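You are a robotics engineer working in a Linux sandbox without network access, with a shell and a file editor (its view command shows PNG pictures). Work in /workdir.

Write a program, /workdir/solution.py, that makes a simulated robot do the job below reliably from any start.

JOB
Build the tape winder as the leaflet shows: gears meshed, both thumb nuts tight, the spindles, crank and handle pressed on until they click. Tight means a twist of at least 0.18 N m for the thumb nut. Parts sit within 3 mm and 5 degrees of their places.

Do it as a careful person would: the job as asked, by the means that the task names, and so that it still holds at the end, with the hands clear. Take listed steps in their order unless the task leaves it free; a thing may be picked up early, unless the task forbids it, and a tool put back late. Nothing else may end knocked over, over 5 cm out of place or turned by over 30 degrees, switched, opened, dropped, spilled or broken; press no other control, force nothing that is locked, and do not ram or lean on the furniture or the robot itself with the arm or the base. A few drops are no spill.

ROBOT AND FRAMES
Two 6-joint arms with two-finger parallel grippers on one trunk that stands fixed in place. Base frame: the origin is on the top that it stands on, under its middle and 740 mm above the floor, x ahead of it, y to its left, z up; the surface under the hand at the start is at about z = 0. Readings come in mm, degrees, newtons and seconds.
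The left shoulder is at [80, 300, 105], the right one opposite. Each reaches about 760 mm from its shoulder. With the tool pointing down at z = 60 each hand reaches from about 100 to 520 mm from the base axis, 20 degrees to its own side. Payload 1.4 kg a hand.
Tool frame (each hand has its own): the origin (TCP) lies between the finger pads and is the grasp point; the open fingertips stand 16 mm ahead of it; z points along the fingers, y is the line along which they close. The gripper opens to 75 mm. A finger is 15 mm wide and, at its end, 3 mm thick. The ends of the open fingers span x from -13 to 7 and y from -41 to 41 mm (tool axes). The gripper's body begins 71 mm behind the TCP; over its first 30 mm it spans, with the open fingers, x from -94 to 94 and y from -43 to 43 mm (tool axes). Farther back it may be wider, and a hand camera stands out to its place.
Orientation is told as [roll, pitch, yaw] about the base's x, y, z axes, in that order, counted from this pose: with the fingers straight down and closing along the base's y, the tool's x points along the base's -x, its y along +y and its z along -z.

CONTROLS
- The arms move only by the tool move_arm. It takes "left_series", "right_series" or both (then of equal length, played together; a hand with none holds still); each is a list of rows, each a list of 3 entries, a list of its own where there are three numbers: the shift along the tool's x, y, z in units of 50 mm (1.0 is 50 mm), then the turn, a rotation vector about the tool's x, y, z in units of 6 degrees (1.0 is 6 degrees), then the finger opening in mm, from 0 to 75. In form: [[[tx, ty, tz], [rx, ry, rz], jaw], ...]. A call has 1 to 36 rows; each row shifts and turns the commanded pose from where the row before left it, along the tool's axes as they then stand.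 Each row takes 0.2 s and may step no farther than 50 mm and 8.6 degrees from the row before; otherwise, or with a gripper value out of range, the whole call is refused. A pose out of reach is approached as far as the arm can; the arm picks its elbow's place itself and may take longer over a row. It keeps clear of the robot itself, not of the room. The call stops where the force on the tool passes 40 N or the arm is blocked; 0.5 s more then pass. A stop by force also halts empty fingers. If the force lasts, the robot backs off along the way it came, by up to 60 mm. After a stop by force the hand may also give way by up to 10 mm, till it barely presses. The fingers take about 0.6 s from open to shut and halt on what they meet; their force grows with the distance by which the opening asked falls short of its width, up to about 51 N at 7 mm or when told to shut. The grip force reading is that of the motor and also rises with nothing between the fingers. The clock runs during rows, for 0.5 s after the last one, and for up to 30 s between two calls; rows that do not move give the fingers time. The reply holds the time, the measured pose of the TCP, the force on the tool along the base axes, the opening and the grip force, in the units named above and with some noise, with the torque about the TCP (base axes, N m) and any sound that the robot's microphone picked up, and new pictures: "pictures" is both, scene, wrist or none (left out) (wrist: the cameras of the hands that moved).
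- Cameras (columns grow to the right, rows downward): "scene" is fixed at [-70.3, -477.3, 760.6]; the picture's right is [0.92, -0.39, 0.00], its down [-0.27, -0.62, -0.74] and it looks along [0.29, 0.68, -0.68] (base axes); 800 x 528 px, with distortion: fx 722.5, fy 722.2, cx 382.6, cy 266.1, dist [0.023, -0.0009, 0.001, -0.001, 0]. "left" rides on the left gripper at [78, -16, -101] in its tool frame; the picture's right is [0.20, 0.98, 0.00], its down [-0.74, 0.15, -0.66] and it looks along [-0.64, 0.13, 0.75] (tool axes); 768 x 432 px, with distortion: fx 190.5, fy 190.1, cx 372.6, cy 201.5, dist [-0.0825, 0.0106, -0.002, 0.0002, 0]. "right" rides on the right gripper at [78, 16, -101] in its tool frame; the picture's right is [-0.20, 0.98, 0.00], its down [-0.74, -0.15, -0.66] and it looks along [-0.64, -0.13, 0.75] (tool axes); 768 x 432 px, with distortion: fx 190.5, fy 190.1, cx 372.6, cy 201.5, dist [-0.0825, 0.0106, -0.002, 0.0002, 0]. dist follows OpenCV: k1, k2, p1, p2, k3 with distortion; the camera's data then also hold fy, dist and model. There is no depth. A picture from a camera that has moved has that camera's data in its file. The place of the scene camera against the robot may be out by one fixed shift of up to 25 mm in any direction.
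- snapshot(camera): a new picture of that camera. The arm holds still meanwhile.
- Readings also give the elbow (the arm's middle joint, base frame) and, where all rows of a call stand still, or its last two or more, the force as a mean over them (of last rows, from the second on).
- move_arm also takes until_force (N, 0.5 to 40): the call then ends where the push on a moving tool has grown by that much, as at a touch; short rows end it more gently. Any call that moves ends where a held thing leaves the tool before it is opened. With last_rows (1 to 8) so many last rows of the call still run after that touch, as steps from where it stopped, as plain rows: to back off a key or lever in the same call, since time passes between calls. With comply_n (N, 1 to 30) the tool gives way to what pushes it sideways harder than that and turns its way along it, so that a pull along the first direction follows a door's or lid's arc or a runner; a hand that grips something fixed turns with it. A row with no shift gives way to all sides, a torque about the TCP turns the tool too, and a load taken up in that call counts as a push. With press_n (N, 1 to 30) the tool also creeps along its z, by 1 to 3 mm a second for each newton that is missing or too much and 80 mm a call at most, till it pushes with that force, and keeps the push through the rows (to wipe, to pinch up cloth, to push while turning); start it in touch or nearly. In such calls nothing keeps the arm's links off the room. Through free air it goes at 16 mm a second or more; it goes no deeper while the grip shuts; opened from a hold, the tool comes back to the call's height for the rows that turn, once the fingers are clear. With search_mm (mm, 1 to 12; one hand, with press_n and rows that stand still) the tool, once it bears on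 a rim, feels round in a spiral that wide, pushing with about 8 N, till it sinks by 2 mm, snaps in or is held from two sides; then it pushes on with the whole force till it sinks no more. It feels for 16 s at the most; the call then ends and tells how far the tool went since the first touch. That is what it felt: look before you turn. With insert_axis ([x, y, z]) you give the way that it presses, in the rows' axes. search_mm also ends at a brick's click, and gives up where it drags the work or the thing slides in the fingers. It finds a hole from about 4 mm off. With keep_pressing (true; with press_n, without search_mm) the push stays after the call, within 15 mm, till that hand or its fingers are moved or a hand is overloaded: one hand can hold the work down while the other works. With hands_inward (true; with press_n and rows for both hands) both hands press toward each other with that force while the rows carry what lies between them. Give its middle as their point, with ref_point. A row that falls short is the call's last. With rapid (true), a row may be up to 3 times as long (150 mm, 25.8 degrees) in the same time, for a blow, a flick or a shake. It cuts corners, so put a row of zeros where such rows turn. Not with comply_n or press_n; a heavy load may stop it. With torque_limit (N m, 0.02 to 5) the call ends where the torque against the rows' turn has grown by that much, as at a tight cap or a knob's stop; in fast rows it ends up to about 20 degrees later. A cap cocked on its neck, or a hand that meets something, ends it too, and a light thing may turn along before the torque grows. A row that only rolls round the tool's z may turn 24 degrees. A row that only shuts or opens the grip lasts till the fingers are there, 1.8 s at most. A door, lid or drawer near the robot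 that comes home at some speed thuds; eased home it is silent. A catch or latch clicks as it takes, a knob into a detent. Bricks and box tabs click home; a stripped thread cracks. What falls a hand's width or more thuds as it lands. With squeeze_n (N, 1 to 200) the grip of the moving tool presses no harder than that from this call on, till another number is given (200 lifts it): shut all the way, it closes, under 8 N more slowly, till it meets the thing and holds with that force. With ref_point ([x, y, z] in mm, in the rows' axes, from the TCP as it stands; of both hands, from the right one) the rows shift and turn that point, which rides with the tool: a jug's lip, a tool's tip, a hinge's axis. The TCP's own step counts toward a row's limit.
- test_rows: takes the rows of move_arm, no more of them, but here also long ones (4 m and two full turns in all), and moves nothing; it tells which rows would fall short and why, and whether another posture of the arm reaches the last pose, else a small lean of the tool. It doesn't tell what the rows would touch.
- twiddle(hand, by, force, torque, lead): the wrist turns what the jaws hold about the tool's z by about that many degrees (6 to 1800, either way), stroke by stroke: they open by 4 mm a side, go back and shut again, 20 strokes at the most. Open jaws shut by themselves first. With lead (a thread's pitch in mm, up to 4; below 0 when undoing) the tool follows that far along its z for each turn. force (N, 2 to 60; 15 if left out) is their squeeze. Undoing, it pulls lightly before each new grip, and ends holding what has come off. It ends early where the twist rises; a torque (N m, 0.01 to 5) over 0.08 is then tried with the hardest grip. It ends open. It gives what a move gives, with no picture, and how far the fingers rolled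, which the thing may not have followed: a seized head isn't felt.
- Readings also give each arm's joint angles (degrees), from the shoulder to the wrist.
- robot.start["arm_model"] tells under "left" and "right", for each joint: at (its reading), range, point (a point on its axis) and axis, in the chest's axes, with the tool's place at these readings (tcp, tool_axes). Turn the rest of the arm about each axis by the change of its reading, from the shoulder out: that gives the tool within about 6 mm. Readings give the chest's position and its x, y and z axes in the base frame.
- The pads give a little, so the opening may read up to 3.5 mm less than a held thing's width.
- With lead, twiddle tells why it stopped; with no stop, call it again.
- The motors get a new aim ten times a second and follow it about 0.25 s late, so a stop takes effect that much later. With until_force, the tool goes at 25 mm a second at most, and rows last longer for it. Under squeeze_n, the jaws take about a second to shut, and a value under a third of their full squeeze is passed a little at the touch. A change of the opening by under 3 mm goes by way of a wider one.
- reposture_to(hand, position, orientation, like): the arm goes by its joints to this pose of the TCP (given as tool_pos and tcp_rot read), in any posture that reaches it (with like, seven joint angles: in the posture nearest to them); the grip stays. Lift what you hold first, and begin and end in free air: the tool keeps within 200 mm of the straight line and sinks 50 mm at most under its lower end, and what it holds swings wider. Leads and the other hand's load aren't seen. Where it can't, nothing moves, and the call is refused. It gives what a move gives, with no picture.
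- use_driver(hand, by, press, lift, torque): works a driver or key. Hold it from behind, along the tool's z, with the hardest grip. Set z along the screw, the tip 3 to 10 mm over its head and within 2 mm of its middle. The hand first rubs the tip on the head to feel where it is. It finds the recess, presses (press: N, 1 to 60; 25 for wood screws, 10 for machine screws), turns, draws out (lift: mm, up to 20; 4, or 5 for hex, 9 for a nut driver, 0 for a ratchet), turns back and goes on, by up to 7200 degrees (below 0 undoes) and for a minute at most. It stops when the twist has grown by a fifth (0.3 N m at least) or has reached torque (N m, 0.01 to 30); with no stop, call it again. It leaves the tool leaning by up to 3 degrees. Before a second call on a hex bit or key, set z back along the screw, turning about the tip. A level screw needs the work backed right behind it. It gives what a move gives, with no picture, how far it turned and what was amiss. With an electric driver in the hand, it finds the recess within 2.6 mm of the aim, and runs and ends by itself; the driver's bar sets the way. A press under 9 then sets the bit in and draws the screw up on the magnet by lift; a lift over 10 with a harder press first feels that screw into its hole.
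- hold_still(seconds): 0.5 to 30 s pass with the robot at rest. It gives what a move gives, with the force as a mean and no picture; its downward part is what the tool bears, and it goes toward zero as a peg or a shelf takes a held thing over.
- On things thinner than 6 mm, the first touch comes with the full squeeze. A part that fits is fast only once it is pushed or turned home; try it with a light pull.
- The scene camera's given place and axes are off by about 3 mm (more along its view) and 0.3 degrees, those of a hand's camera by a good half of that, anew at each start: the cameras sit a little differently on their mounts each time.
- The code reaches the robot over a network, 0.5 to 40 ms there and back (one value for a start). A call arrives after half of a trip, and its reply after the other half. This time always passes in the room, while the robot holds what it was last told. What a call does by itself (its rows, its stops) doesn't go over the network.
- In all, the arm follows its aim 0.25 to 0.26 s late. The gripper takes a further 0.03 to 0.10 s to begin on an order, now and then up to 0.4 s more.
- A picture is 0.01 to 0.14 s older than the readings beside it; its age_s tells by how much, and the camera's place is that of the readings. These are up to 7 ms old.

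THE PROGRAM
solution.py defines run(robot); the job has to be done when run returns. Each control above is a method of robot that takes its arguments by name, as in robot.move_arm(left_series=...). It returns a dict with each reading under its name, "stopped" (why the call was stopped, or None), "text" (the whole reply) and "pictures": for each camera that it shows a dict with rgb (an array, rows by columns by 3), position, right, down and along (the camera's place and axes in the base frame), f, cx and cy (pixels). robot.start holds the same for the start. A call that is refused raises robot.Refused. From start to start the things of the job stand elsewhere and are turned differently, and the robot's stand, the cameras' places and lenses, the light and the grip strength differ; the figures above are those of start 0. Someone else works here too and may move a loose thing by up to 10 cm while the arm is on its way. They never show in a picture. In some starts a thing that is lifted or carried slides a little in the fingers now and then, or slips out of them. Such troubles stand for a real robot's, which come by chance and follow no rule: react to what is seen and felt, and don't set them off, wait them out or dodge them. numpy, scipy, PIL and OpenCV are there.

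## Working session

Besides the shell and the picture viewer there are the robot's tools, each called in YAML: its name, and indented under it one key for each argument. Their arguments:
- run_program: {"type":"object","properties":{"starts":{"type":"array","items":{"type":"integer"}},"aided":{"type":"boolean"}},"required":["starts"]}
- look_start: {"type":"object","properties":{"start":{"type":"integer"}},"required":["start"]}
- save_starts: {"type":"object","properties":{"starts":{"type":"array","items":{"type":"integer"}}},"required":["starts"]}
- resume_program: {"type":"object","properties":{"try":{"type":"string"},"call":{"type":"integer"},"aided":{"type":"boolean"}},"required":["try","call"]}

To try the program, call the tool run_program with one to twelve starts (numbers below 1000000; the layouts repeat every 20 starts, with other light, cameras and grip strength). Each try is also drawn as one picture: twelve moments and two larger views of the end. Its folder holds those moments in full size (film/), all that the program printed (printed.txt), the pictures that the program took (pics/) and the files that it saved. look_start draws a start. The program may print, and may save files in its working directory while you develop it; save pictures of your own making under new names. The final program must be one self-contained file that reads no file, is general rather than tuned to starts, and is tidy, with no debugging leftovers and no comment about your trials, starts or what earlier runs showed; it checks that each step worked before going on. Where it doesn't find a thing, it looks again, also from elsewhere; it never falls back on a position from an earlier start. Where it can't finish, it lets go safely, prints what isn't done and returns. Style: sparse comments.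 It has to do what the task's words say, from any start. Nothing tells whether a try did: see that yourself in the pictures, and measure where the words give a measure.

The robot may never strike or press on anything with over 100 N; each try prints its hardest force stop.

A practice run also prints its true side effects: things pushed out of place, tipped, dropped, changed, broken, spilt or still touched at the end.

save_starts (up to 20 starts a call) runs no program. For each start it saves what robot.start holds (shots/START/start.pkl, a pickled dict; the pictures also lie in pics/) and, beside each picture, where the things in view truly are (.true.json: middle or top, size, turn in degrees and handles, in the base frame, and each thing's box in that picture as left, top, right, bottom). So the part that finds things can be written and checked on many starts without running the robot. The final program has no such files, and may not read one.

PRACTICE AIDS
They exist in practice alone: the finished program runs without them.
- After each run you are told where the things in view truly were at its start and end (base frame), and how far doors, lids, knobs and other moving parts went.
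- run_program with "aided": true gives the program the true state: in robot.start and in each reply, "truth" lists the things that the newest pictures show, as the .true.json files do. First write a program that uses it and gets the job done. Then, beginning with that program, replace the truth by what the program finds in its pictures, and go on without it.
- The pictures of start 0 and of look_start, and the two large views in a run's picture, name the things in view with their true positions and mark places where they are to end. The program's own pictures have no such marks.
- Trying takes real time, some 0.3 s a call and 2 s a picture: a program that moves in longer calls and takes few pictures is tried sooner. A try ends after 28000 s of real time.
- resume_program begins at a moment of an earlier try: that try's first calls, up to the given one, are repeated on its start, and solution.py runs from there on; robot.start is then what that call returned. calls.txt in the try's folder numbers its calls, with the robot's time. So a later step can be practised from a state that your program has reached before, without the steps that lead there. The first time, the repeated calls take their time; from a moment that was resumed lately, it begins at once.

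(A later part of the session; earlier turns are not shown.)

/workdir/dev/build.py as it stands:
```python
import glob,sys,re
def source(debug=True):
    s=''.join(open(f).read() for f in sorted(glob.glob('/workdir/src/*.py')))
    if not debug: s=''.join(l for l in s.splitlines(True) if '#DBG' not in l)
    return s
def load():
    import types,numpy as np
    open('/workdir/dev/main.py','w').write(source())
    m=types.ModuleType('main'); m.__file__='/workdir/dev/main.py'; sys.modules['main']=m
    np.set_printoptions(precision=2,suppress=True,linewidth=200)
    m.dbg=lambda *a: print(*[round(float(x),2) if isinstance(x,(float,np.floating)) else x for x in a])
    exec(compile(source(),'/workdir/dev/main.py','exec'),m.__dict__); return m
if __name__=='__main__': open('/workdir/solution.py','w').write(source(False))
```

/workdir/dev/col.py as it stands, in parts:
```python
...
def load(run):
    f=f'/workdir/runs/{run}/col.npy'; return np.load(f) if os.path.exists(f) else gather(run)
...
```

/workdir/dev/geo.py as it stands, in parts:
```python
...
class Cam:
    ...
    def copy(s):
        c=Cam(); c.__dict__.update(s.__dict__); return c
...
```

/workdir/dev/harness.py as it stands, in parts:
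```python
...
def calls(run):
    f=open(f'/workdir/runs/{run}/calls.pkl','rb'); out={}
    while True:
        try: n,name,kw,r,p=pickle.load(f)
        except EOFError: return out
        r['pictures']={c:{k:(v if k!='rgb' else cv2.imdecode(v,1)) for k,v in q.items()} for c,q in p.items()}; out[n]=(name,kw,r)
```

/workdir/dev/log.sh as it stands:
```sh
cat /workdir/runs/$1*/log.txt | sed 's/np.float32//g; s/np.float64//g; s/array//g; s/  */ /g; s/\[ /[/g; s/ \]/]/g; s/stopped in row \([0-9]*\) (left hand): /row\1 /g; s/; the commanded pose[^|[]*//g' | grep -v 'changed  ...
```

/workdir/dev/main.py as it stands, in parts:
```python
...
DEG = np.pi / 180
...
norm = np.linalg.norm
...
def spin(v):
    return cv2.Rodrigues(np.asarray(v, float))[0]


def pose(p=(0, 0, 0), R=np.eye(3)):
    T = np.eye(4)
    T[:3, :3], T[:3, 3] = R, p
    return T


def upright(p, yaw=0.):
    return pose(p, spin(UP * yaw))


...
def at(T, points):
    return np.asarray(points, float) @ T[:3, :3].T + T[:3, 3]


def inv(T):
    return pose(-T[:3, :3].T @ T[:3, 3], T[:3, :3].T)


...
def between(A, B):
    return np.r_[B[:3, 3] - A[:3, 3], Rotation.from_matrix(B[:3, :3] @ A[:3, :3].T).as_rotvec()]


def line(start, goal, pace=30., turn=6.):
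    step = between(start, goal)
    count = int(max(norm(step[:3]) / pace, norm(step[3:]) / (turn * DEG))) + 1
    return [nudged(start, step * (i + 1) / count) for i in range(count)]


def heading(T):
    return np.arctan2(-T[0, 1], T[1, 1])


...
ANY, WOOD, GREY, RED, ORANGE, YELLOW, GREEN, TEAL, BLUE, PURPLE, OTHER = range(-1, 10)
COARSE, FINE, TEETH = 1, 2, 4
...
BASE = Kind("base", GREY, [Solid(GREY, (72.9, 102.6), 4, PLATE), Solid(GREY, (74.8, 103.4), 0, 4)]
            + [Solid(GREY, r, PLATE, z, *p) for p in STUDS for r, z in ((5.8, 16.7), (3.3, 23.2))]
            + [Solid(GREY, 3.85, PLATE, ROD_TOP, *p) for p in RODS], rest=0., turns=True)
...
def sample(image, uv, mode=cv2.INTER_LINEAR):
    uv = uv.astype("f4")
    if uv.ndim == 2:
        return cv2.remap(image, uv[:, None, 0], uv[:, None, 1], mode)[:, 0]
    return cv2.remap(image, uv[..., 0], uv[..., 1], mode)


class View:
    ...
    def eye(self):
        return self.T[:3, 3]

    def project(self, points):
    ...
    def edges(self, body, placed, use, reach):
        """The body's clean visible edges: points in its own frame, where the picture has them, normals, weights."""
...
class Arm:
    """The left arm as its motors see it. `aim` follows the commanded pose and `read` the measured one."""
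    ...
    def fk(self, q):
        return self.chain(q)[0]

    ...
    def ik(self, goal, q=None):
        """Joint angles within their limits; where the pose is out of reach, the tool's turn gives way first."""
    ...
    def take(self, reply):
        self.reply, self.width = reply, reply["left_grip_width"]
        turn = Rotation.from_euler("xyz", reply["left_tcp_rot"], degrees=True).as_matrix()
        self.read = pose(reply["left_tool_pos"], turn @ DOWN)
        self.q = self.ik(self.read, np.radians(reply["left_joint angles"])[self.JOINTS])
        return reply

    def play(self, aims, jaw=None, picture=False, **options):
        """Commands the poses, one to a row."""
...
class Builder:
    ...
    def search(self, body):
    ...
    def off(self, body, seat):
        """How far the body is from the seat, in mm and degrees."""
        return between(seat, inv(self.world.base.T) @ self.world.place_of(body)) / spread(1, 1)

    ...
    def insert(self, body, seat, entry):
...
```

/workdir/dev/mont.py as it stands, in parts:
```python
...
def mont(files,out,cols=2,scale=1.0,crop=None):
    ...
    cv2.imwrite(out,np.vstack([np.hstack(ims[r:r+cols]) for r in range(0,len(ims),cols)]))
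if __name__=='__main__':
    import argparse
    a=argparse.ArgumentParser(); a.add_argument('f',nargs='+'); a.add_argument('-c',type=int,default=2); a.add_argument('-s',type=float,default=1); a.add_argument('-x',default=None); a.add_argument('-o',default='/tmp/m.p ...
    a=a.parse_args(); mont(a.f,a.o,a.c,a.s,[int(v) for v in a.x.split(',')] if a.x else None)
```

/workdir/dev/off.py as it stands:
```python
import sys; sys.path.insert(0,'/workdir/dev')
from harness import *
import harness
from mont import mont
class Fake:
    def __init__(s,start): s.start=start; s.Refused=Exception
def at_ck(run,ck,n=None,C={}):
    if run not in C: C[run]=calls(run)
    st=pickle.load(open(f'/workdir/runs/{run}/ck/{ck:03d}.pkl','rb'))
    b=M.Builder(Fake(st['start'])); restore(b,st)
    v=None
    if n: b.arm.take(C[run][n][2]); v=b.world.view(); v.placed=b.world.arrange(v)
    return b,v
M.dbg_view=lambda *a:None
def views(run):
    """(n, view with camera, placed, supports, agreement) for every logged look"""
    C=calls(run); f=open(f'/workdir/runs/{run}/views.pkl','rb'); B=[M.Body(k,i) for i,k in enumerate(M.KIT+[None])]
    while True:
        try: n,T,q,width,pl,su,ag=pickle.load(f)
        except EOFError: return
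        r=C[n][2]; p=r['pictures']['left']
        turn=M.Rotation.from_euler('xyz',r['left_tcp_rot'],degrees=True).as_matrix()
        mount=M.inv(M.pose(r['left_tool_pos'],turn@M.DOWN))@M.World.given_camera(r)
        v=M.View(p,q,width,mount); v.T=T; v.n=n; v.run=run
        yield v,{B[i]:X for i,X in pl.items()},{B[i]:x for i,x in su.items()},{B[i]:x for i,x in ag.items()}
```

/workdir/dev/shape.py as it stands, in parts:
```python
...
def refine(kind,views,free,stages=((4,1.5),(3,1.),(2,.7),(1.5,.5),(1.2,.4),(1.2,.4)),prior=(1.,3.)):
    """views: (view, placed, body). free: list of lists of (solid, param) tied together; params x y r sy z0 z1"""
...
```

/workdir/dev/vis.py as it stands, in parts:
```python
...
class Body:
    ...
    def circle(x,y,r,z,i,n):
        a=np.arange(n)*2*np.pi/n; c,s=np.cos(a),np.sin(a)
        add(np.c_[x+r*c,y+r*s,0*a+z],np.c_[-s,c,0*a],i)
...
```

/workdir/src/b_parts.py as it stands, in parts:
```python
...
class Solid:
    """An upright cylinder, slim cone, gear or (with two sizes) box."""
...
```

```bash
cd /workdir; cat dev/show.py dev/mont.py; ls runs/010_start41/ov | tr '\n' ' '; echo; ls runs/010_start42/ov | tail -14 | tr '\n' ' '; echo; sh dev/log.sh 010_start42 150 | awk '/placed pillar/,/over/' | head -30
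cat > dev/ovs.py <<'E'
import sys; sys.path.insert(0,'/workdir/dev')
from off import *
from main import *
def crop(v,pl,box=(290,100,470,260),z=3.5,use=FINE,only=None):
    x0,y0,x1,y1=box; g=(v.rgb[y0:y1,x0:x1,::-1]/255.)**.7*255
    im=cv2.resize(np.ascontiguousarray(g.astype('u1')),None,fx=z,fy=z,interpolation=cv2.INTER_CUBIC)
    for o in pl:
        if only and o.kind not in only: continue
        e=v.edges(o,pl,use,1.2)
        if e is None: continue
        u=v.project(at(pl[o],e[0])); ok=(np.abs(((e[1]-u)*e[2]).sum(1))<.7)&(e[3]>.2)
        for p,k in zip((u-[x0,y0]+.5)*z-.5,ok): cv2.circle(im,tuple(p.round().astype(int)),1,(255,255,0) if k else (255,0,255),-1)
    cv2.putText(im,f'{v.run[-3:]}:{v.n}',(4,16),0,.55,(0,255,255),1); return im
if __name__=='__main__':
    import argparse; P=argparse.ArgumentParser(); P.add_argument('what',nargs='+'); P.add_argument('-b',default='290,100,470,260'); P.add_argument('-z',type=float,default=2.5); P.add_argument('-c',type=int,default=3); A=P.parse_args(); ims=[]
    for wh in A.what:
        run,ns=wh.split(':'); ns=[int(n) for n in ns.split(',')]
        for v,pl,su,ag in views(run,ns): ims.append(crop(v,pl,tuple(map(int,A.b.split(','))),A.z))
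    mont(ims,'/tmp/m.png',A.c)
E
python3 - <<'E'
p='/workdir/dev/off.py'; s=open(p).read()
s=s.replace("def views(run):","def views(run,only=None):").replace("        r=C[n][2]; p=r['pictures']['left']\n","        if only and n not in only: continue\n        r=C[n][2]; p=r['pictures']['left']\n")
open(p,'w').write(s)
E
```

```text
import cv2,numpy as np
def overlay(M,W,v,crop=(0,0,768,270),k=2):
    x0,y0,x1,y1=crop
    o=cv2.resize(v.rgb[y0:y1,x0:x1,::-1],None,fx=k,fy=k,interpolation=cv2.INTER_CUBIC).copy()
    f=lambda u:tuple(int(a) for a in np.round(((u-[x0,y0]+.5)*k-.5)*16))
    placed=W.arrange(v); placed[W.fingers]=v.tool@W.fingers.T
    for b,e in getattr(v,'found',{}).items():
        if e is None or b not in placed: continue
        for u,w,wt in zip(e[1],v.project(M.at(placed[b],e[0])),e[3]):
            if wt>0: cv2.line(o,f(u),f(w),(0,0,255),1,cv2.LINE_AA,4)
            cv2.circle(o,f(w),10,(255,255,0) if wt>0 else (255,0,255),-1,cv2.LINE_AA,4)
    return o
import sys,cv2,numpy as np
def mont(files,out,cols=2,scale=1.0,crop=None):
    ims=[]
    for f in files:
        im=cv2.imread(f) if isinstance(f,str) else f
        if crop: im=im[crop[1]:crop[3],crop[0]:crop[2]]
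        im=cv2.resize(im,None,fx=scale,fy=scale,interpolation=cv2.INTER_CUBIC if scale>1 else cv2.INTER_AREA)
        if isinstance(f,str): cv2.putText(im,f.split('/')[-1][:-4],(3,14),0,0.5,(255,255,255),1)
        ims.append(im)
    h=max(i.shape[0] for i in ims); w=max(i.shape[1] for i in ims)
    ims=[cv2.copyMakeBorder(i,0,h-i.shape[0],0,w-i.shape[1],0) for i in ims]
    while len(ims)%cols: ims.append(np.zeros_like(ims[0]))
    cv2.imwrite(out,np.vstack([np.hstack(ims[r:r+cols]) for r in range(0,len(ims),cols)]))
if __name__=='__main__':
    import argparse
    a=argparse.ArgumentParser(); a.add_argument('f',nargs='+'); a.add_argument('-c',type=int,default=2); a.add_argument('-s',type=float,default=1); a.add_argument('-x',default=None); a.add_argument('-o',default='/tmp/m.png')
    a=a.parse_args(); mont(a.f,a.o,a.c,a.s,[int(v) for v in a.x.split(',')] if a.x else None)
001.jpg 002.jpg 003.jpg 004.jpg 005.jpg 006.jpg 007.jpg 010.jpg 012.jpg 018.jpg 019.jpg 021.jpg 023.jpg 027.jpg 028.jpg 032.jpg 034.jpg 044.jpg 052.jpg 061.jpg 069.jpg 077.jpg 086.jpg 
192.jpg 193.jpg 201.jpg 203.jpg 209.jpg 210.jpg 218.jpg 220.jpg 230.jpg 239.jpg 250.jpg 258.jpg 266.jpg 274.jpg 
== placed pillar call 209 t=538.3 real=757
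grip pillar 4.25 -127.87 0.0 [53.1 51.59 49.34 79.07 90.01 -74.76]
 align [4.11 -1.19 5.6] [-0.82 -0.39 -0.12]
 align [-2.29 4.31 -2.2] [1.07 0.54 0.09]
 align [-1.39 5.21 -0.1] [0.71 0.57 0.2]
 align [-3.79 3.71 -0.3] [0.93 0.53 -0.]
 align [-1.19 0.31 -0.9] [0.26 0.16 0.13]
 at grip [5.57 -10.02 -6.08]
 at grip [4.48 -9.12 -2.21]
 at grip [4.18 -8.89 0.3]
gone idler spindle 15
 pic218 nu [-0.57 0.06 -0.41] thumb9:0.6/0.2 thumb10:0.8/0.2 washe11:0.8/0.2 washe12:0.8/0.2 idler15:0.0/0.0
 held 14.3 55.1 [-4.49 6.42 29.91]
yaw 21.13
 pic220 nu [0.54 0.1 0.32] thumb9:0.9/0.2 washe12:0.8/0.3
 in hand 14.3 [-4.18 6.58 30.15] [-1.08 1.9 127.51] 0.48 0.67
 align [2.23 -2.83 0.16] [-0.04 0.35 0.19]
 align [-3.17 1.77 -2.24] [0.11 0.51 -0.2]
 align [2.03 0.07 -0.44] [0.02 -0.09 0.1]
 align [-0.17 0.67 -0.24] [-0.07 -0.06 -0.]
 over [0.07 -0.6 62.87 0.09 0.05 -0.]
```

```bash
cd /workdir; python3 dev/ovs.py 010_start41:23,34,44 010_start42:210,218,220 -b 280,90,480,270 -z 2.3 && echo ok; python3 - <<'E'
import sys; sys.path.insert(0,'/workdir/dev')
from off import *
C=calls('010_start42')
for n in range(209,220):
    r=C[n][2]; print(n,r['time'],r['left_tool_pos'],r['left_tcp_rot'],r['left_force'],r['left_torque'],r['left_grip_width'])
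print(r['right_tool_pos'])
E
```

```text
ok
209 538.3 [332.8, 119.1, 79.4] [-0.4, -5.2, -34.3] [0.2, -1.0, -1.7] [-0.04, -0.04, 0.02] 24.7
210 546.8 [390.3, -67.7, 69.5] [6.0, -2.3, -128.3] [4.0, -5.5, 1.3] [0.05, -0.02, 0.06] 30.0
211 549.4 [396.7, -73.2, 77.3] [7.9, -3.2, -128.6] [4.1, -5.5, 0.9] [-0.06, -0.01, 0.04] 30.0
212 551.5 [395.8, -74.1, 75.2] [7.7, -2.9, -128.7] [1.7, -1.0, -1.2] [-0.22, -0.07, 0.02] 30.0
213 553.7 [398.2, -72.6, 75.4] [7.8, -3.1, -128.5] [3.0, -5.4, -1.2] [-0.22, -0.13, 0.05] 30.0
214 555.8 [395.6, -69.2, 76.0] [7.1, -2.8, -128.6] [5.2, -7.3, 1.2] [-0.26, -0.16, -0.01] 30.0
215 557.8 [388.8, -59.3, 57.0] [4.9, -2.1, -128.4] [3.7, -5.1, 1.6] [-0.06, -0.03, 0.07] 30.0
216 558.7 [389.9, -60.3, 53.3] [5.2, -2.1, -128.4] [3.1, -5.9, 1.4] [0.01, 0.02, -0.01] 29.9
217 559.7 [390.2, -60.6, 50.8] [5.2, -2.1, -128.4] [4.0, -4.3, 0.7] [-0.01, 0.03, 0.04] 29.9
218 560.8 [391.9, -61.6, 49.8] [5.8, -1.9, -128.5] [4.6, -4.9, 0.9] [0.05, 0.05, 0.02] 14.3
219 563.7 [391.1, -58.9, 63.6] [5.5, -1.9, -128.5] [-6.3, 4.5, -1.9] [-0.04, -0.05, 0.0] 14.3
[398.1, -294.3, 121.2]
```

View /tmp/m.png

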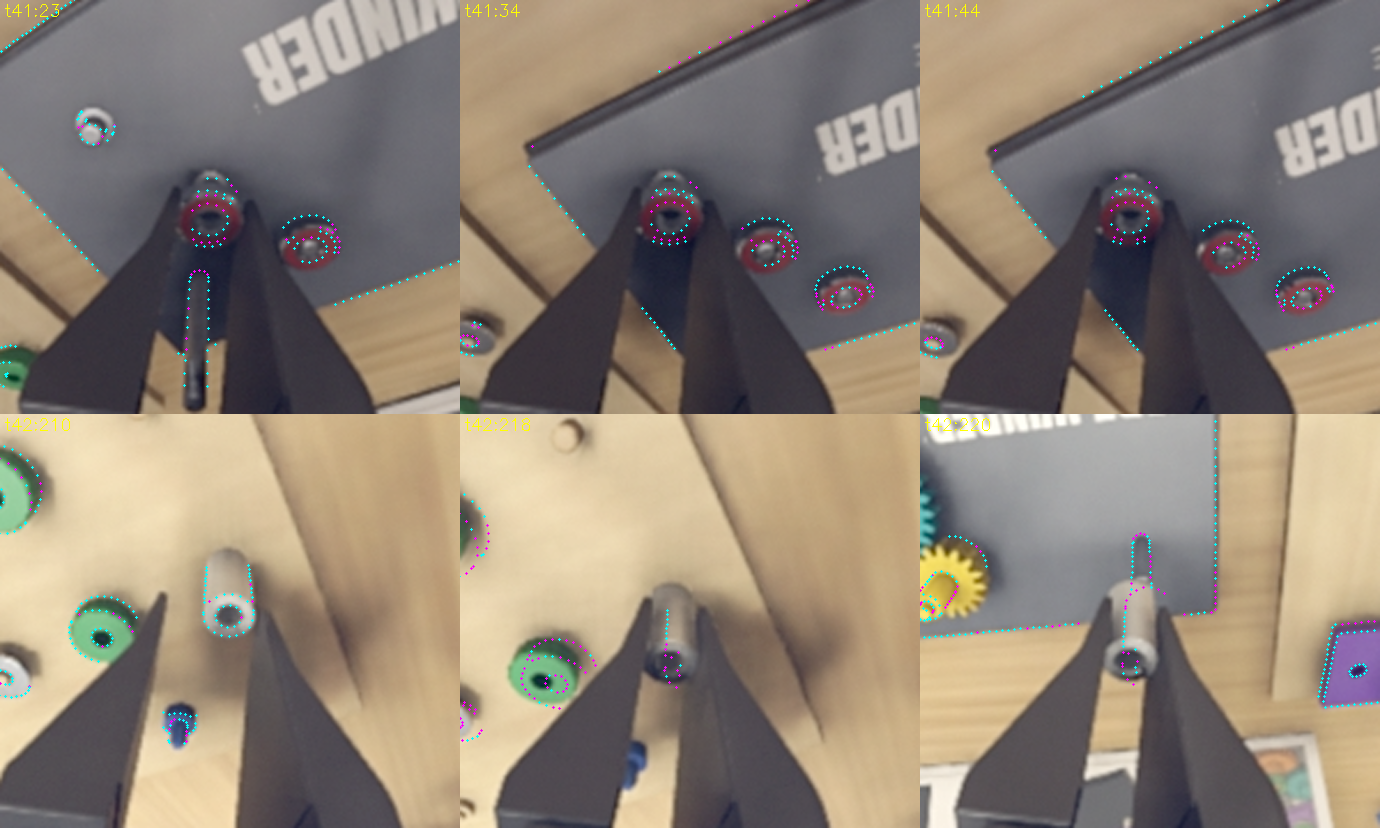

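```bash
cd /workdir; cat dev/lag2.py | head -40; python3 - <<'E'
import sys; sys.path.insert(0,'/workdir/dev')
from off import *
from main import *
C=calls('010_start42'); b,_=at_ck('010_start42',209); a=b.arm
for n in range(209,220):
    name,kw,r=C[n]; rows=kw['left_series']; T=np.eye(4); Ts=[]
    for t,w,j in rows: T=T@pose(np.array(t)*50,spin(np.array(w)*6*DEG)); Ts.append(T)
    q0=a.q.copy(); rd=a.read; a.take(r)
    print(n,len(rows),'q',a.q/DEG,'dq',(a.q-q0)/DEG,'cmd shift',rd[:3,:3]@T[:3,3],'got',(a.read-rd)[:3,3],'cmd turn',rd[:3,:3]@between(np.eye(4),T)[3:]/DEG,between(rd,a.read)[3:]/DEG)
print(C[215][2]['text'])
E
```

```text
import sys; sys.path.insert(0,'/workdir/dev')
from off import *
from main import *
def series(run):
    C=calls(run); a=Arm(Fake(pickle.load(open(f'/workdir/runs/{run}/start.pkl','rb')))); aim=a.read; qa=a.q; way=np.zeros(6); out=[]; since=0
    for n in sorted(C):
        name,kw,r=C[n]; path=[aim]; hist=[qa]
        for row in kw['left_series']:
            aim=aim@pose(np.array(row[0])*50,spin(np.array(row[1])*6*DEG)); path.append(aim); hist.append(a.ik(aim,hist[-1]))
        a.take(r); qa=hist[-1]; H=np.array(hist)
        if r['stopped']:
            k=int(r['stopped'].split('row ')[1].split()[0]); 
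            if 'measured one' in r['stopped']: aim=a.read
            else:
                A,B=path[max(k-1,0)],path[k]; d=between(A,B); t=(a.read-A)[:3,3]@d[:3]/(d[:3]@d[:3]); aim=nudged(A,d*t)
            qa=a.ik(aim,a.q); since+=1; way[:]=0; continue
        for j in range(6):
            d=H[-1,j]-H[:,j]; big=np.flatnonzero(np.abs(d)>2.2*Arm.LAG[j]); 
            way[j]=np.sign(d[big[-1]]) if len(big) and (d[big[-1]:]*np.sign(d[big[-1]])>-.05*DEG).all() else 0
        _,piv,_=a.chain(a.q); o=norm(piv[:,:2]-piv[0,:2],axis=1)
        out.append(np.r_[n,since,(qa-a.q)/DEG,way,o[3]-o[1],o[3]-o[2],a.q/DEG,r['left_force'],r['left_torque']])
    return np.array(out)
if __name__=='__main__':
    for run in sys.argv[1:]:
        D=series(run); print(run)
        for j in range(6):
            for s in (1,-1):
                m=D[:,8+j]==s
                if m.sum()<4: continue
                X=np.c_[np.ones(m.sum()),(D[m,14]-300)/100]; c=np.linalg.lstsq(X,D[m,2+j],rcond=None)[0]
                print('  j',j,'dir',s,'n',m.sum(),'mean/slope',c.round(2),'sd %.2f'%np.std(D[m,2+j]-X@c),end=' |')
            print()
209 10 q [33.43 17.49 94.04 63.27 89.53 -0.86] dq [0. 0. 0. 0. 0. 0.] cmd shift [ 0.54  0.94 35.73] got [0. 0. 0.] cmd turn [-0.19 -0.49  0.  ] [0. 0. 0.]
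210 26 q [ 52.76  52.06  41.93  79.61  89.29 -75.37] dq [ 19.33  34.57 -52.11  16.35  -0.24 -74.51] cmd shift [  58.51 -185.88   -7.97] got [  57.5 -186.8   -9.9] cmd turn [  3.78  -7.02 -93.42] [  4.29  -6.58 -93.45]
211 8 q [ 52.41  52.48  39.47  79.61  88.81 -75.87] dq [-0.35  0.41 -2.46 -0.   -0.48 -0.5 ] cmd shift [ 4.14 -1.22  5.61] got [ 6.4 -5.5  7.8] cmd turn [-0.81 -0.39 -0.12] [-1.88 -0.93 -0.21]
212 8 q [ 52.64  52.85  39.28  79.69  89.07 -75.79] dq [ 0.23  0.37 -0.19  0.08  0.26  0.08] cmd shift [-2.29  4.32 -2.21] got [-0.9 -0.9 -2.1] cmd turn [1.07 0.54 0.09] [ 0.36 -0.03 -0.11]
213 8 q [ 52.25  52.78  39.35  79.55  88.87 -75.95] dq [-0.38 -0.07  0.06 -0.14 -0.19 -0.15] cmd shift [-1.39  5.22 -0.11] got [2.4 1.5 0.2] cmd turn [0.71 0.57 0.2 ] [-0.22  0.05  0.21]
214 8 q [ 52.29  52.27  40.11  80.06  88.98 -76.06] dq [ 0.04 -0.51  0.76  0.5   0.11 -0.12] cmd shift [-3.79  3.72 -0.31] got [-2.6  3.4  0.6] cmd turn [ 0.93  0.53 -0.  ] [ 0.67  0.36 -0.14]
215 7 q [ 52.27  50.16  48.2   76.38  89.15 -76.  ] dq [-0.02 -2.11  8.09 -3.68  0.16  0.06] cmd shift [ -0.28  -0.62 -22.75] got [ -6.8   9.9 -19. ] cmd turn [-0.01  0.    0.  ] [1.92 1.28 0.11]
216 2 q [ 52.26  50.13  49.13  75.19  89.22 -76.  ] dq [-0.01 -0.03  0.93 -1.19  0.07 -0.  ] cmd shift [-0.03  0.03 -4.  ] got [ 1.1 -1.  -3.7] cmd turn [0. 0. 0.] [-0.19 -0.23  0.01]
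217 2 q [ 52.25  50.21  49.54  74.69  89.22 -76.01] dq [-0.01  0.09  0.41 -0.5  -0.   -0.01] cmd shift [-0.01  0.01 -2.21] got [ 0.3 -0.3 -2.5] cmd turn [0. 0. 0.] [0. 0. 0.]
218 2 q [ 52.28  50.01  50.22  73.68  89.55 -76.09] dq [ 0.03 -0.21  0.68 -1.01  0.33 -0.08] cmd shift [0. 0. 0.] got [ 1.7 -1.  -1. ] cmd turn [0. 0. 0.] [-0.22 -0.59 -0.08]
219 5 q [ 52.14  49.95  47.16  77.1   89.46 -76.24] dq [-0.15 -0.06 -3.06  3.42 -0.09 -0.15] cmd shift [ 2.94 -1.18  5.59] got [-0.8  2.7 13.8] cmd turn [ 0.55 -0.1  -0.07] [ 0.19  0.23 -0.01]
time: 557.8
left_tool_pos: [388.8, -59.3, 57.0]
left_tcp_rot: [4.9, -2.1, -128.4]
left_force: [3.7, -5.1, 1.6]
left_torque: [-0.06, -0.03, 0.07]
left_grip_width: 30.0
left_grasp_force: 0.1
left_joint angles: [52.3, 50.2, 0.0, 48.2, 76.4, 89.1, -76.0]
left_elbow: [194.5, 125.0, 272.7]
right_tool_pos: [398.1, -294.3, 121.2]
right_tcp_rot: [0.5, 1.7, 0.0]
right_force: [-0.3, 0.3, -0.1]
right_torque: [0.01, 0.0, 0.01]
right_grip_width: 75.0
right_grasp_force: 0.0
right_joint angles: [0.6, 26.5, 0.0, 72.9, 82.3, 89.5, 0.7]
right_elbow: [197.1, -296.8, 340.9]
left joints allow a turn about the tool's z of: [40.0, -40.0]
chest position: [0.1, -0.0, 105.0]
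chest axes: [[1.0, 0.0, 0.0], [0.0, 1.0, 0.0], [0.0, 0.0, 1.0]]
```

```bash
cd /workdir; python3 - <<'E'
import sys; sys.path.insert(0,'/workdir/dev')
from off import *
from main import *
C=calls('010_start42'); a=Arm(Fake(pickle.load(open('runs/010_start42/start.pkl','rb')))); a.limits=a.limits+np.array([[-15],[15]])*DEG; aim=a.read
for n in sorted(C):
    name,kw,r=C[n]; path=[aim]
    for row in kw['left_series']:
        aim=aim@pose(np.array(row[0])*50,spin(np.array(row[1])*6*DEG)); path.append(aim)
    a.take(r)
    if r['stopped']: aim=a.read
    if 203<n<222 or n in (1,2,3,4,5,6,7,36,37,38,193,194,195,196): print(n,(r['stopped'] or '')[:200],'read',a.q/DEG,'cmd-read',(a.ik(aim,a.q)-a.q)/DEG, [l for l in r['text'].split('\n') if 'allow' in l and n>208][:1])
E
```

```text
1  read [ 23.63   1.06 100.7   78.39  89.61  23.74] cmd-read [-0.01 -0.74 -0.09  0.77  0.53 -0.06] []
2  read [47.94 30.76 66.68 82.37 90.22  3.05] cmd-read [ 0.16  0.41 -0.53  0.93  0.33 -0.49] []
3  read [ 35.84   4.68 100.22  75.6   90.35 -44.15] cmd-read [-0.13 -0.83  0.56 -0.66 -0.17 -0.39] []
4  read [ 13.72  -4.76 110.29  74.28  89.88  83.13] cmd-read [-0.4  -0.37  0.23 -0.12 -0.13  0.45] []
5  read [-31.28  12.44  92.47  75.35  90.33  -5.77] cmd-read [-0.1   0.28 -0.34  0.4  -0.43 -0.25] []
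6  read [ 31.66  -2.77 108.13  55.76  97.04  20.54] cmd-read [-0.03  0.9  -1.19 -0.2   0.33 -0.15] []
7  read [61.38 22.9  94.02 55.99 89.44 -1.31] cmd-read [-0.13  0.86 -0.22  0.16  0.3  -0.18] []
36  read [67.29 50.28 48.94 74.12 89.49 17.49] cmd-read [ 0.18 -1.75  0.88 -0.71 -0.1  -0.21] []
37  read [67.1  50.98 47.34 74.58 89.08 17.3 ] cmd-read [ 0.19 -1.8   0.53 -0.44 -0.14 -0.27] []
38  read [67.12 50.92 49.17 72.71 89.11 17.31] cmd-read [ 0.22 -1.56  0.81 -0.55 -0.17 -0.23] []
193  read [41.85 49.09 47.37 77.35 89.31 -0.83] cmd-read [-0.01 -1.86  1.42 -0.84  0.04  0.1 ] []
194  read [41.87 48.94 46.52 77.55 89.43 -0.62] cmd-read [-0.2  -1.84  1.47 -0.9  -0.1  -0.03] []
195  read [41.46 48.85 46.63 77.62 89.29 -0.92] cmd-read [ 0.07 -1.72  1.37 -1.   -0.05  0.18] []
196  read [41.75 48.48 47.45 76.88 89.35 -0.44] cmd-read [-0.01 -1.22  0.46 -0.38 -0.11 -0.13] []
204  read [33.28 16.21 88.21 68.79 89.3  -1.7 ] cmd-read [-0.04 -0.45 -0.09  0.18 -0.09  0.13] []
205  read [33.68 16.62 87.56 69.72 89.42 -0.8 ] cmd-read [-0.16 -0.77  0.09 -0.08 -0.11 -0.17] []
206 stopped in row 5 (left hand): the force on the tool changed by as much as was asked; the commanded pose now lies on the row's line, as far along as the tool got read [33.62 16.68 89.69 67.53 89.42 -0.77] cmd-read [ 0. -0.  0. -0.  0.  0.] []
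207 stopped in row 28 (left hand): the force on the tool changed by as much as was asked; the commanded pose now lies on the row's line, as far along as the tool got read [33.67 18.61 99.13 56.26 89.44 -0.62] cmd-read [ 0. -0.  0. -0.  0.  0.] []
208  read [33.63 18.66 99.12 56.53 89.54 -0.66] cmd-read [ 0.05 -0.04  0.01 -0.27 -0.1   0.05] []
209  read [33.43 17.49 94.04 63.27 89.53 -0.86] cmd-read [ 0.12 -0.86 -0.59  0.13  0.02  0.11] ["left joints allow a turn about the tool's z of: [120.0, -120.0]"]
210  read [ 52.76  52.06  41.93  79.61  89.29 -75.37] cmd-read [-0.18 -0.96 -0.98  0.27 -0.01 -0.2 ] ["left joints allow a turn about the tool's z of: [40.0, -20.0]"]
211  read [ 52.41  52.48  39.47  79.61  88.81 -75.87] cmd-read [-0.2  -1.   -0.46  0.97  0.22 -0.16] ["left joints allow a turn about the tool's z of: [40.0, -10.0]"]
212  read [ 52.64  52.85  39.28  79.69  89.07 -75.79] cmd-read [-0.44 -1.5   0.39  1.52  0.19 -0.19] ["left joints allow a turn about the tool's z of: [40.0, -10.0]"]
213  read [ 52.25  52.78  39.35  79.55  88.87 -75.95] cmd-read [-0.31 -1.89  1.11  2.25  0.37 -0.08] ["left joints allow a turn about the tool's z of: [40.0, -10.0]"]
214  read [ 52.29  52.27  40.11  80.06  88.98 -76.06] cmd-read [-0.21 -1.76  1.06  2.48  0.42  0.16] ["left joints allow a turn about the tool's z of: [40.0, -10.0]"]
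215  read [ 52.27  50.16  48.2   76.38  89.15 -76.  ] cmd-read [-0.13 -1.27  1.13 -0.39  0.26  0.15] ["left joints allow a turn about the tool's z of: [40.0, -40.0]"]
216  read [ 52.26  50.13  49.13  75.19  89.22 -76.  ] cmd-read [-0.13 -1.37  1.35 -0.22  0.18  0.15] ["left joints allow a turn about the tool's z of: [40.0, -40.0]"]
217  read [ 52.25  50.21  49.54  74.69  89.22 -76.01] cmd-read [-0.12 -1.52  1.55 -0.27  0.18  0.15] ["left joints allow a turn about the tool's z of: [40.0, -40.0]"]
218  read [ 52.28  50.01  50.22  73.68  89.55 -76.09] cmd-read [-0.15 -1.31  0.87  0.74 -0.15  0.24] ["left joints allow a turn about the tool's z of: [40.0, -40.0]"]
219  read [ 52.14  49.95  47.16  77.1   89.46 -76.24] cmd-read [-0.06  0.55 -0.54  0.36  0.34  0.22] ["left joints allow a turn about the tool's z of: [40.0, -30.0]"]
220  read [  9.1    4.82 102.76  67.59  89.12  -9.16] cmd-read [ 0.12 -0.24  0.4  -0.66 -0.23  0.53] ["left joints allow a turn about the tool's z of: [110.0, -130.0]"]
221  read [  9.69   5.94 100.96  68.07  89.08  -8.18] cmd-read [-0.08 -0.44  1.2  -0.7  -0.24  0.12] ["left joints allow a turn about the tool's z of: [110.0, -130.0]"]
```

```bash
cd /workdir; cp solution.py dev/exp_mesh_nut.py; cat > solution.py <<'E'
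import sys; sys.path.insert(0,'/workdir/dev')
from harness import *
from main import *
def run(robot):
    a=Arm(robot); f=open('out.txt','w')
    for q6 in range(-110,111,20):
        rows=[]; T=a.read
        for q4 in range(66,88,1):
            X=a.fk(np.radians([0,25,76,q4,90,q6])); s=between(np.eye(4),inv(T)@X); T=X
            rows.append([(s[:3]/50).tolist(),(s[3:]/(6*DEG)).tolist(),75])
        print(q6,robot.test_rows(left_series=rows)['text'].replace('\n',' | '),file=f)
    for q6 in (-75,-50,75):
        rows=[]; T=a.read
        for q4 in range(66,88,1):
            X=a.fk(np.radians([52,52,40,q4,89,q6])); s=between(np.eye(4),inv(T)@X); T=X
            rows.append([(s[:3]/50).tolist(),(s[3:]/(6*DEG)).tolist(),75])
        print('far',q6,robot.test_rows(left_series=rows)['text'].replace('\n',' | '),file=f)
E
python3 dev/ovs.py 010_start41:34,44 -b 300,100,470,235 -z 4 -c 2 && echo ok
python3 - <<'E'
import sys; sys.path.insert(0,'/workdir/dev')
from off import *
from main import *
for v,pl,su,ag in views('010_start41',[34,44,86]):
    B={o.index:T for o,T in pl.items()}
    print(v.n,'base',B[0][:3,3],heading(B[0])/DEG,[(inv(B[0])@B[i])[:3,3] for i in (6,7,8)])
E
```

```text
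ok
34 base [308.61 199.52  -0.  ] -0.7235624918034956 [array([-43.04, -64.6 ,  26.27]), array([ -6.65, -42.59,  16.88]), array([ 30.31, -21.21,  17.01])]
44 base [308.74 199.55  -0.  ] -0.7429522386827095 [array([-44.88, -64.44,  26.52]), array([ -6.64, -42.68,  16.62]), array([ 30.37, -21.2 ,  16.75])]
86 base [309.1  199.46  -0.  ] -0.9296605166005708 [array([-42.65, -64.44,  26.83]), array([ -6.57, -42.85,  16.1 ]), array([ 30.48, -21.2 ,  16.19])]
```

run_program:
  starts: [0]

```text
start 0: the program ran to its end; ended at 1 s after 15 calls; force stops 0; side effects: none; picture: runs/011_start0/film.png
truly, at the start (base frame, mm): winder base middle [305.0, 200.0, 38.0], turned -90.0 degrees; ball bearing middle [239.0, 17.0, 19.0], turned -90.0 degrees; ball bearing middle [239.0, -45.0, 19.0], turned -90.0 degrees; ball bearing middle [239.0, -107.0, 19.0], turned -90.0 degrees; crank gear middle [265.0, 532.0, 28.0], turned -98.0 degrees; double gear middle [247.0, 414.0, 23.0], turned -98.0 degrees; spindle gear middle [319.0, 398.0, 32.0], turned -98.0 degrees; cassette deck middle [397.0, 452.0, 26.0], turned -98.0 degrees; pillar middle [401.0, 17.0, 26.0], turned -90.0 degrees; washer middle [293.0, 17.0, 19.0], turned -90.0 degrees; pillar middle [401.0, -45.0, 26.0], turned -90.0 degrees; washer middle [293.0, -45.0, 19.0], turned -90.0 degrees; thumb nut middle [347.0, 17.0, 16.0], turned -90.0 degrees; thumb nut middle [347.0, -45.0, 16.0], turned -90.0 degrees; drive spindle middle [293.0, -107.0, 20.0], turned -90.0 degrees; idler spindle middle [347.0, -107.0, 20.0], turned -90.0 degrees
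truly, at the end (base frame, mm): winder base middle [305.0, 200.0, 38.0], turned -90.0 degrees; ball bearing middle [239.0, 17.0, 19.0], turned -90.0 degrees; ball bearing middle [239.0, -45.0, 19.0], turned -90.0 degrees; ball bearing middle [239.0, -107.0, 19.0], turned -90.0 degrees; crank gear middle [265.0, 532.0, 28.0], turned -98.0 degrees; double gear middle [247.0, 414.0, 23.0], turned -98.0 degrees; spindle gear middle [319.0, 398.0, 32.0], turned -98.0 degrees; cassette deck middle [397.0, 452.0, 26.0], turned -98.0 degrees; pillar middle [401.0, 17.0, 26.0], turned -90.0 degrees; washer middle [293.0, 17.0, 19.0], turned -90.0 degrees; pillar middle [401.0, -45.0, 26.0], turned -90.0 degrees; washer middle [293.0, -45.0, 19.0], turned -90.0 degrees; thumb nut middle [347.0, 17.0, 16.0], turned -90.0 degrees; thumb nut middle [347.0, -45.0, 16.0], turned -90.0 degrees; drive spindle middle [293.0, -107.0, 20.0], turned -90.0 degrees; idler spindle middle [347.0, -107.0, 20.0], turned -90.0 degrees
```

```bash
cd /workdir; cut -c1-420 runs/011_start0/out.txt
```

```text
-110 every row is in reach
-90 every row is in reach
-70 every row is in reach
-50 every row is in reach
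-30 every row is in reach
-10 every row is in reach
10 every row is in reach
30 every row is in reach
50 every row is in reach
70 every row is in reach
90 every row is in reach
110 every row is in reach
far -75 every row is in reach
far -50 every row is in reach
far 75 every row is in reach
```

View /tmp/m.png

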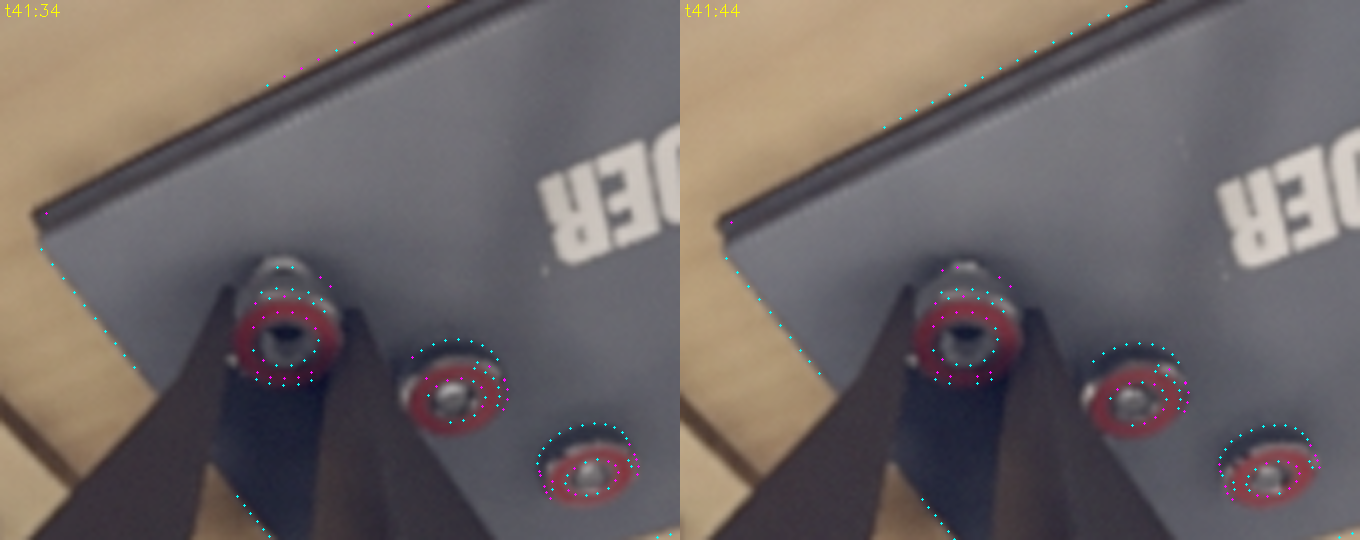

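```bash
cd /workdir; cat > /tmp/be.py <<'E'
import sys; sys.path.insert(0,'/workdir/dev')
from off import *
from main import *
import main
# straightened strips across each side of the base, in mm on the z=0 level for near sides
rows=[]
for run,ns in (('009_start24',[12,13,14,20,21,22,23,24]),('010_start41',[1,12,23,34,44]),('010_start42',list(range(1,60)))):
    for v,pl,su,ag in views(run,ns):
        o=next((b for b in pl if b.kind is BASE),None)
        if o is None or norm(pl[o][:3,3]-v.eye)>230: continue
        T=pl[o]; e=at(inv(T),v.eye)
        for ax,sg in ((0,-1),(0,1),(1,-1),(1,1)):
            half=BASE.solids[0].size
            if sg*e[ax]<half[ax]+15: continue
            t=np.linspace(-.9,.9,40)*half[1-ax]; d=np.arange(-22,12,.1)
            P=np.zeros((len(t),len(d),3)); P[...,1-ax]=t[:,None]; P[...,ax]=sg*(half[ax]+d)
            uv=v.project(at(T,P.reshape(-1,3))); ok=(sample(v.free,uv)>2).reshape(len(t),-1).all(1)
            if ok.sum()<6: continue
            prof=sample(v.rgb,uv).reshape(len(t),len(d),3)[ok].mean(0)
            im=np.repeat(((prof/255)**.7*255).astype('u1')[None,:,::-1],22,0); im=cv2.resize(im,None,fx=3,fy=1).copy()
            for (r,z,c) in ((half[ax],16,(255,255,0)),(half[ax],4,(0,255,0)),(BASE.solids[1].size[ax],4,(0,0,255)),(BASE.solids[1].size[ax],0,(255,0,255))):
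                g=sg*e[ax]+(r-sg*e[ax])*e[2]/(e[2]-z)-half[ax]; x=int((g+22)*30); cv2.line(im,(x,0),(x,8),c,2)
            cv2.putText(im,f'{run[-2:]}:{v.n} side {ax}{"+-"[sg<0]} out {sg*e[ax]-half[ax]:.0f} h {e[2]:.0f}',(2,16),0,.45,(255,255,255),1); rows.append(im)
print(len(rows)); cv2.imwrite('/tmp/m.png',np.vstack(rows[:30]))
E
python3 /tmp/be.py
```

```text
7
```

View /tmp/m.png

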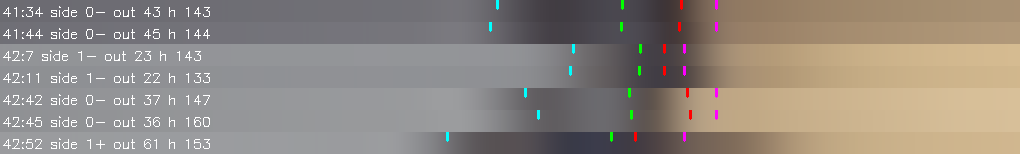

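```bash
cd /workdir; cat > /tmp/bf.py <<'E'
import sys; sys.path.insert(0,'/workdir/dev')
from shape import *
S=BASE.solids
S[0]=Solid(GREY,(73.,103.),14,16); S[1]=Solid(GREY,(75.,105.),3.5,14)
V=[]
for run in ('009_start24','009_start20','010_start41','010_start42'):
    k=0
    for v,pl,su,ag in views(run):
        o=next((b for b in pl if b.kind is BASE),None)
        if o is None or norm(pl[o][:3,3]-v.eye)>300 or o not in ag: continue
        k+=1
        if k<=16: V.append((v,dict(pl),o))
print(len(V))
st=[2,4,6]
refine(BASE,V,[[(0,'r')],[(0,'sy')],[(0,'z0'),(1,'z1')],[(1,'r')],[(1,'sy')],[(1,'z0')],[(0,'x'),(1,'x')],[(0,'y'),(1,'y')],[(i,'r') for i in st],[(i,'z1') for i in st]+[(i+1,'z0') for i in st],[(i+1,'r') for i in st],[(i+1,'z1') for i in st],[(8,'r'),(9,'r')],[(8,'z1'),(9,'z1')]],prior=(3.,3.),stages=((3,1.5),(3,1.),(2,.7),(1.5,.5),(1.2,.4),(1.2,.4)))
from ovs import crop
pick=[x for x in V if (x[0].run[-2:],x[0].n) in (('41',12),('41',34),('42',11),('42',52))]
mont([crop(v,pl,(200,20,560,262),1.9,only=[BASE]) for v,pl,o in pick],'/tmp/m.png',2)
E
python3 /tmp/bf.py
```

```text
64
base 64 views 13239 0.16 sd [0.02 0.03 0.1  0.03 0.05 0.14 0.02 0.02 0.01 0.06 0.01 0.05 0.01 0.04]
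   [ 72.44 102.29] 7.88 16.0 0.02 -0.16
   [ 74.67 104.77] 4.1 7.88 0.02 -0.16
   5.79 16.0 16.55 30.2 -21.25
   2.86 15.85 22.92 30.2 -21.25
   5.79 16.0 16.55 -6.7 -42.5
   2.86 15.85 22.92 -6.7 -42.5
   5.79 16.0 16.55 -43.6 -63.75
   2.86 15.85 22.92 -43.6 -63.75
   3.88 16.0 74.06 30.3 -68.0
   3.88 16.0 74.06 30.3 68.0
```

View /tmp/m.png

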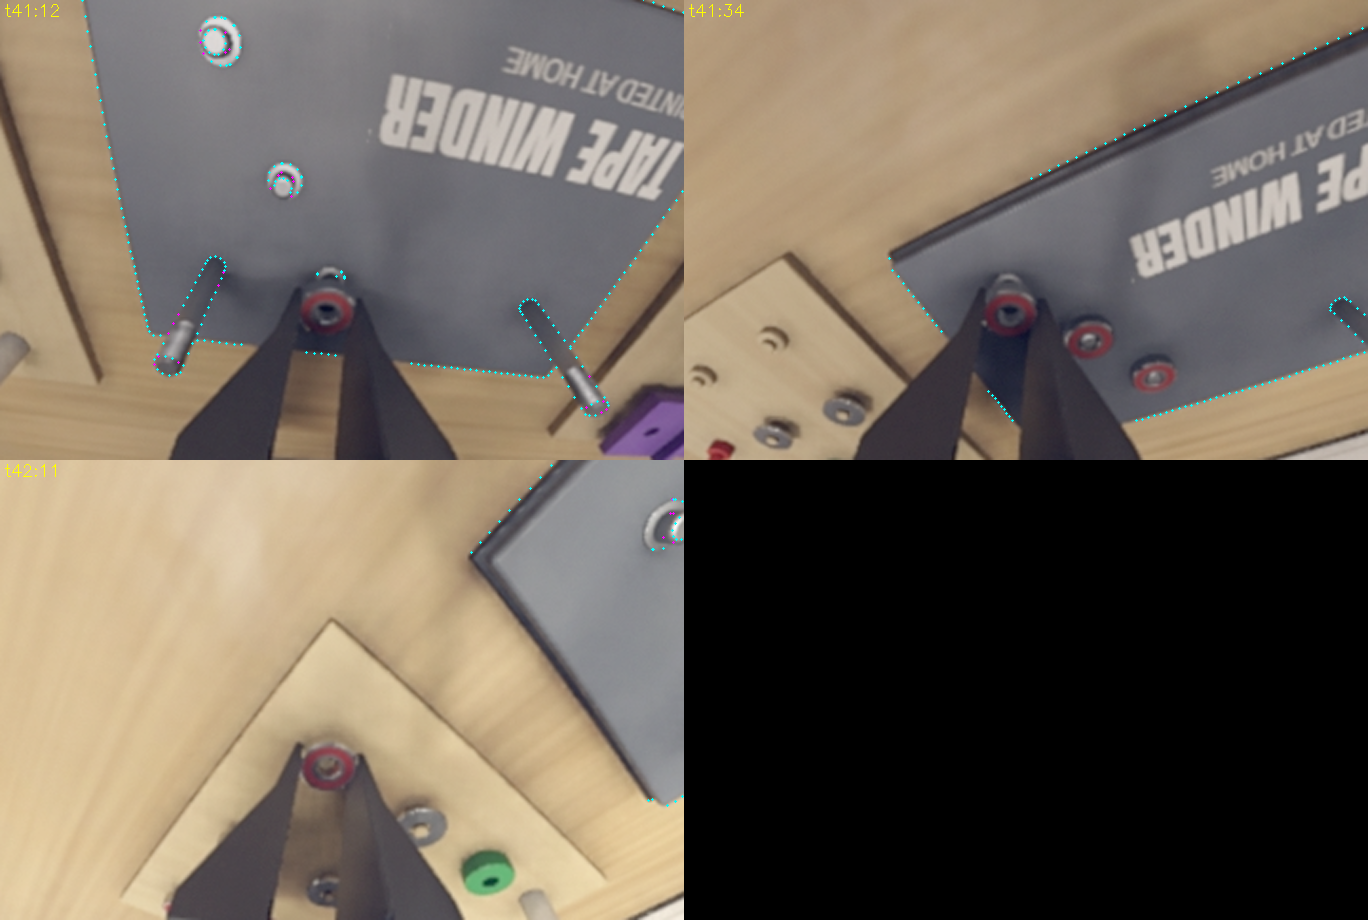

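```bash
cd /workdir; cat > /tmp/lim.py <<'E'
import sys,re; sys.path.insert(0,'/workdir/dev')
from off import *
from main import *
seen={}
for run in ('009_start24','009_start20','010_start42'):
    f=open(f'runs/{run}/calls.pkl','rb'); a=Arm(Fake(pickle.load(open(f'runs/{run}/start.pkl','rb')))); a.limits=a.limits+np.array([[-3],[3]])*DEG
    while True:
        try: n,name,kw,r,p=pickle.load(f)
        except EOFError: break
        m=re.search(r"left joints allow a turn.*\[(.*),(.*)\]",r['text'])
        if not m: continue
        a.take(r); key=tuple((a.q/DEG/6).round())
        if key in seen: continue
        seen[key]=1
        for lim in map(float,m.groups()):
            sg=1 if m.group(1).strip()==str(lim) else -1
            q=a.q; 
            for t in np.arange(0,abs(lim)+1,10): q=a.ik(a.read@upright((0,0,0),sg*t*DEG),q)
            G=a.read@upright((0,0,0),(lim+sg*10)*DEG); q2=a.ik(G,q); miss=between(a.fk(q2),G)
            if abs(q2[5])<117*DEG: print(run[-2:],n,'ok',(q/DEG).round()[[2,3,5]],'not',(q2/DEG).round()[[2,3,5]],'miss %.1f'%(norm(miss[3:])/DEG))
E
python3 /tmp/lim.py | sort -k5 | head -50
```

```text
42 217 ok [ 22.  88. -38.] not [ 20.  88. -29.] miss 1.0
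42 215 ok [ 23.  88. -38.] not [ 21.  88. -29.] miss 1.5
42 210 ok [ 25.  88. -56.] not [ 22.  88. -47.] miss 1.2
24 32 ok [ 43.  88. -44.] not [ 41.  88. -34.] miss 0.5
```

```bash
cd /workdir; cat > solution.py <<'E'
import sys; sys.path.insert(0,'/workdir/dev')
from harness import *
from main import *
def run(robot):
    a=Arm(robot); f=open('out.txt','w')
    for q6 in (-110,-95,-80,-65,-50,-35,-20,0,20,35,50,65,80,95,110):
        out=[]
        for q4 in (68,72,75,78,81,84,87):
            X=a.fk(np.radians([15,10,88,q4,90,q6])); r=a.play(line(a.aim,X,20,6)+[X])
            out.append(round(a.q[3]/DEG-q4,1))
            if out[-1]<-2.2 or r['stopped']: break
        print(q6,[float(x) for x in out],r['stopped'],r['left_force'],r['left_torque'],file=f,flush=True)
        a.play(line(a.aim,a.fk(np.radians([15,10,88,64,90,q6])),20,6))
E
```

```text
(no output)
```

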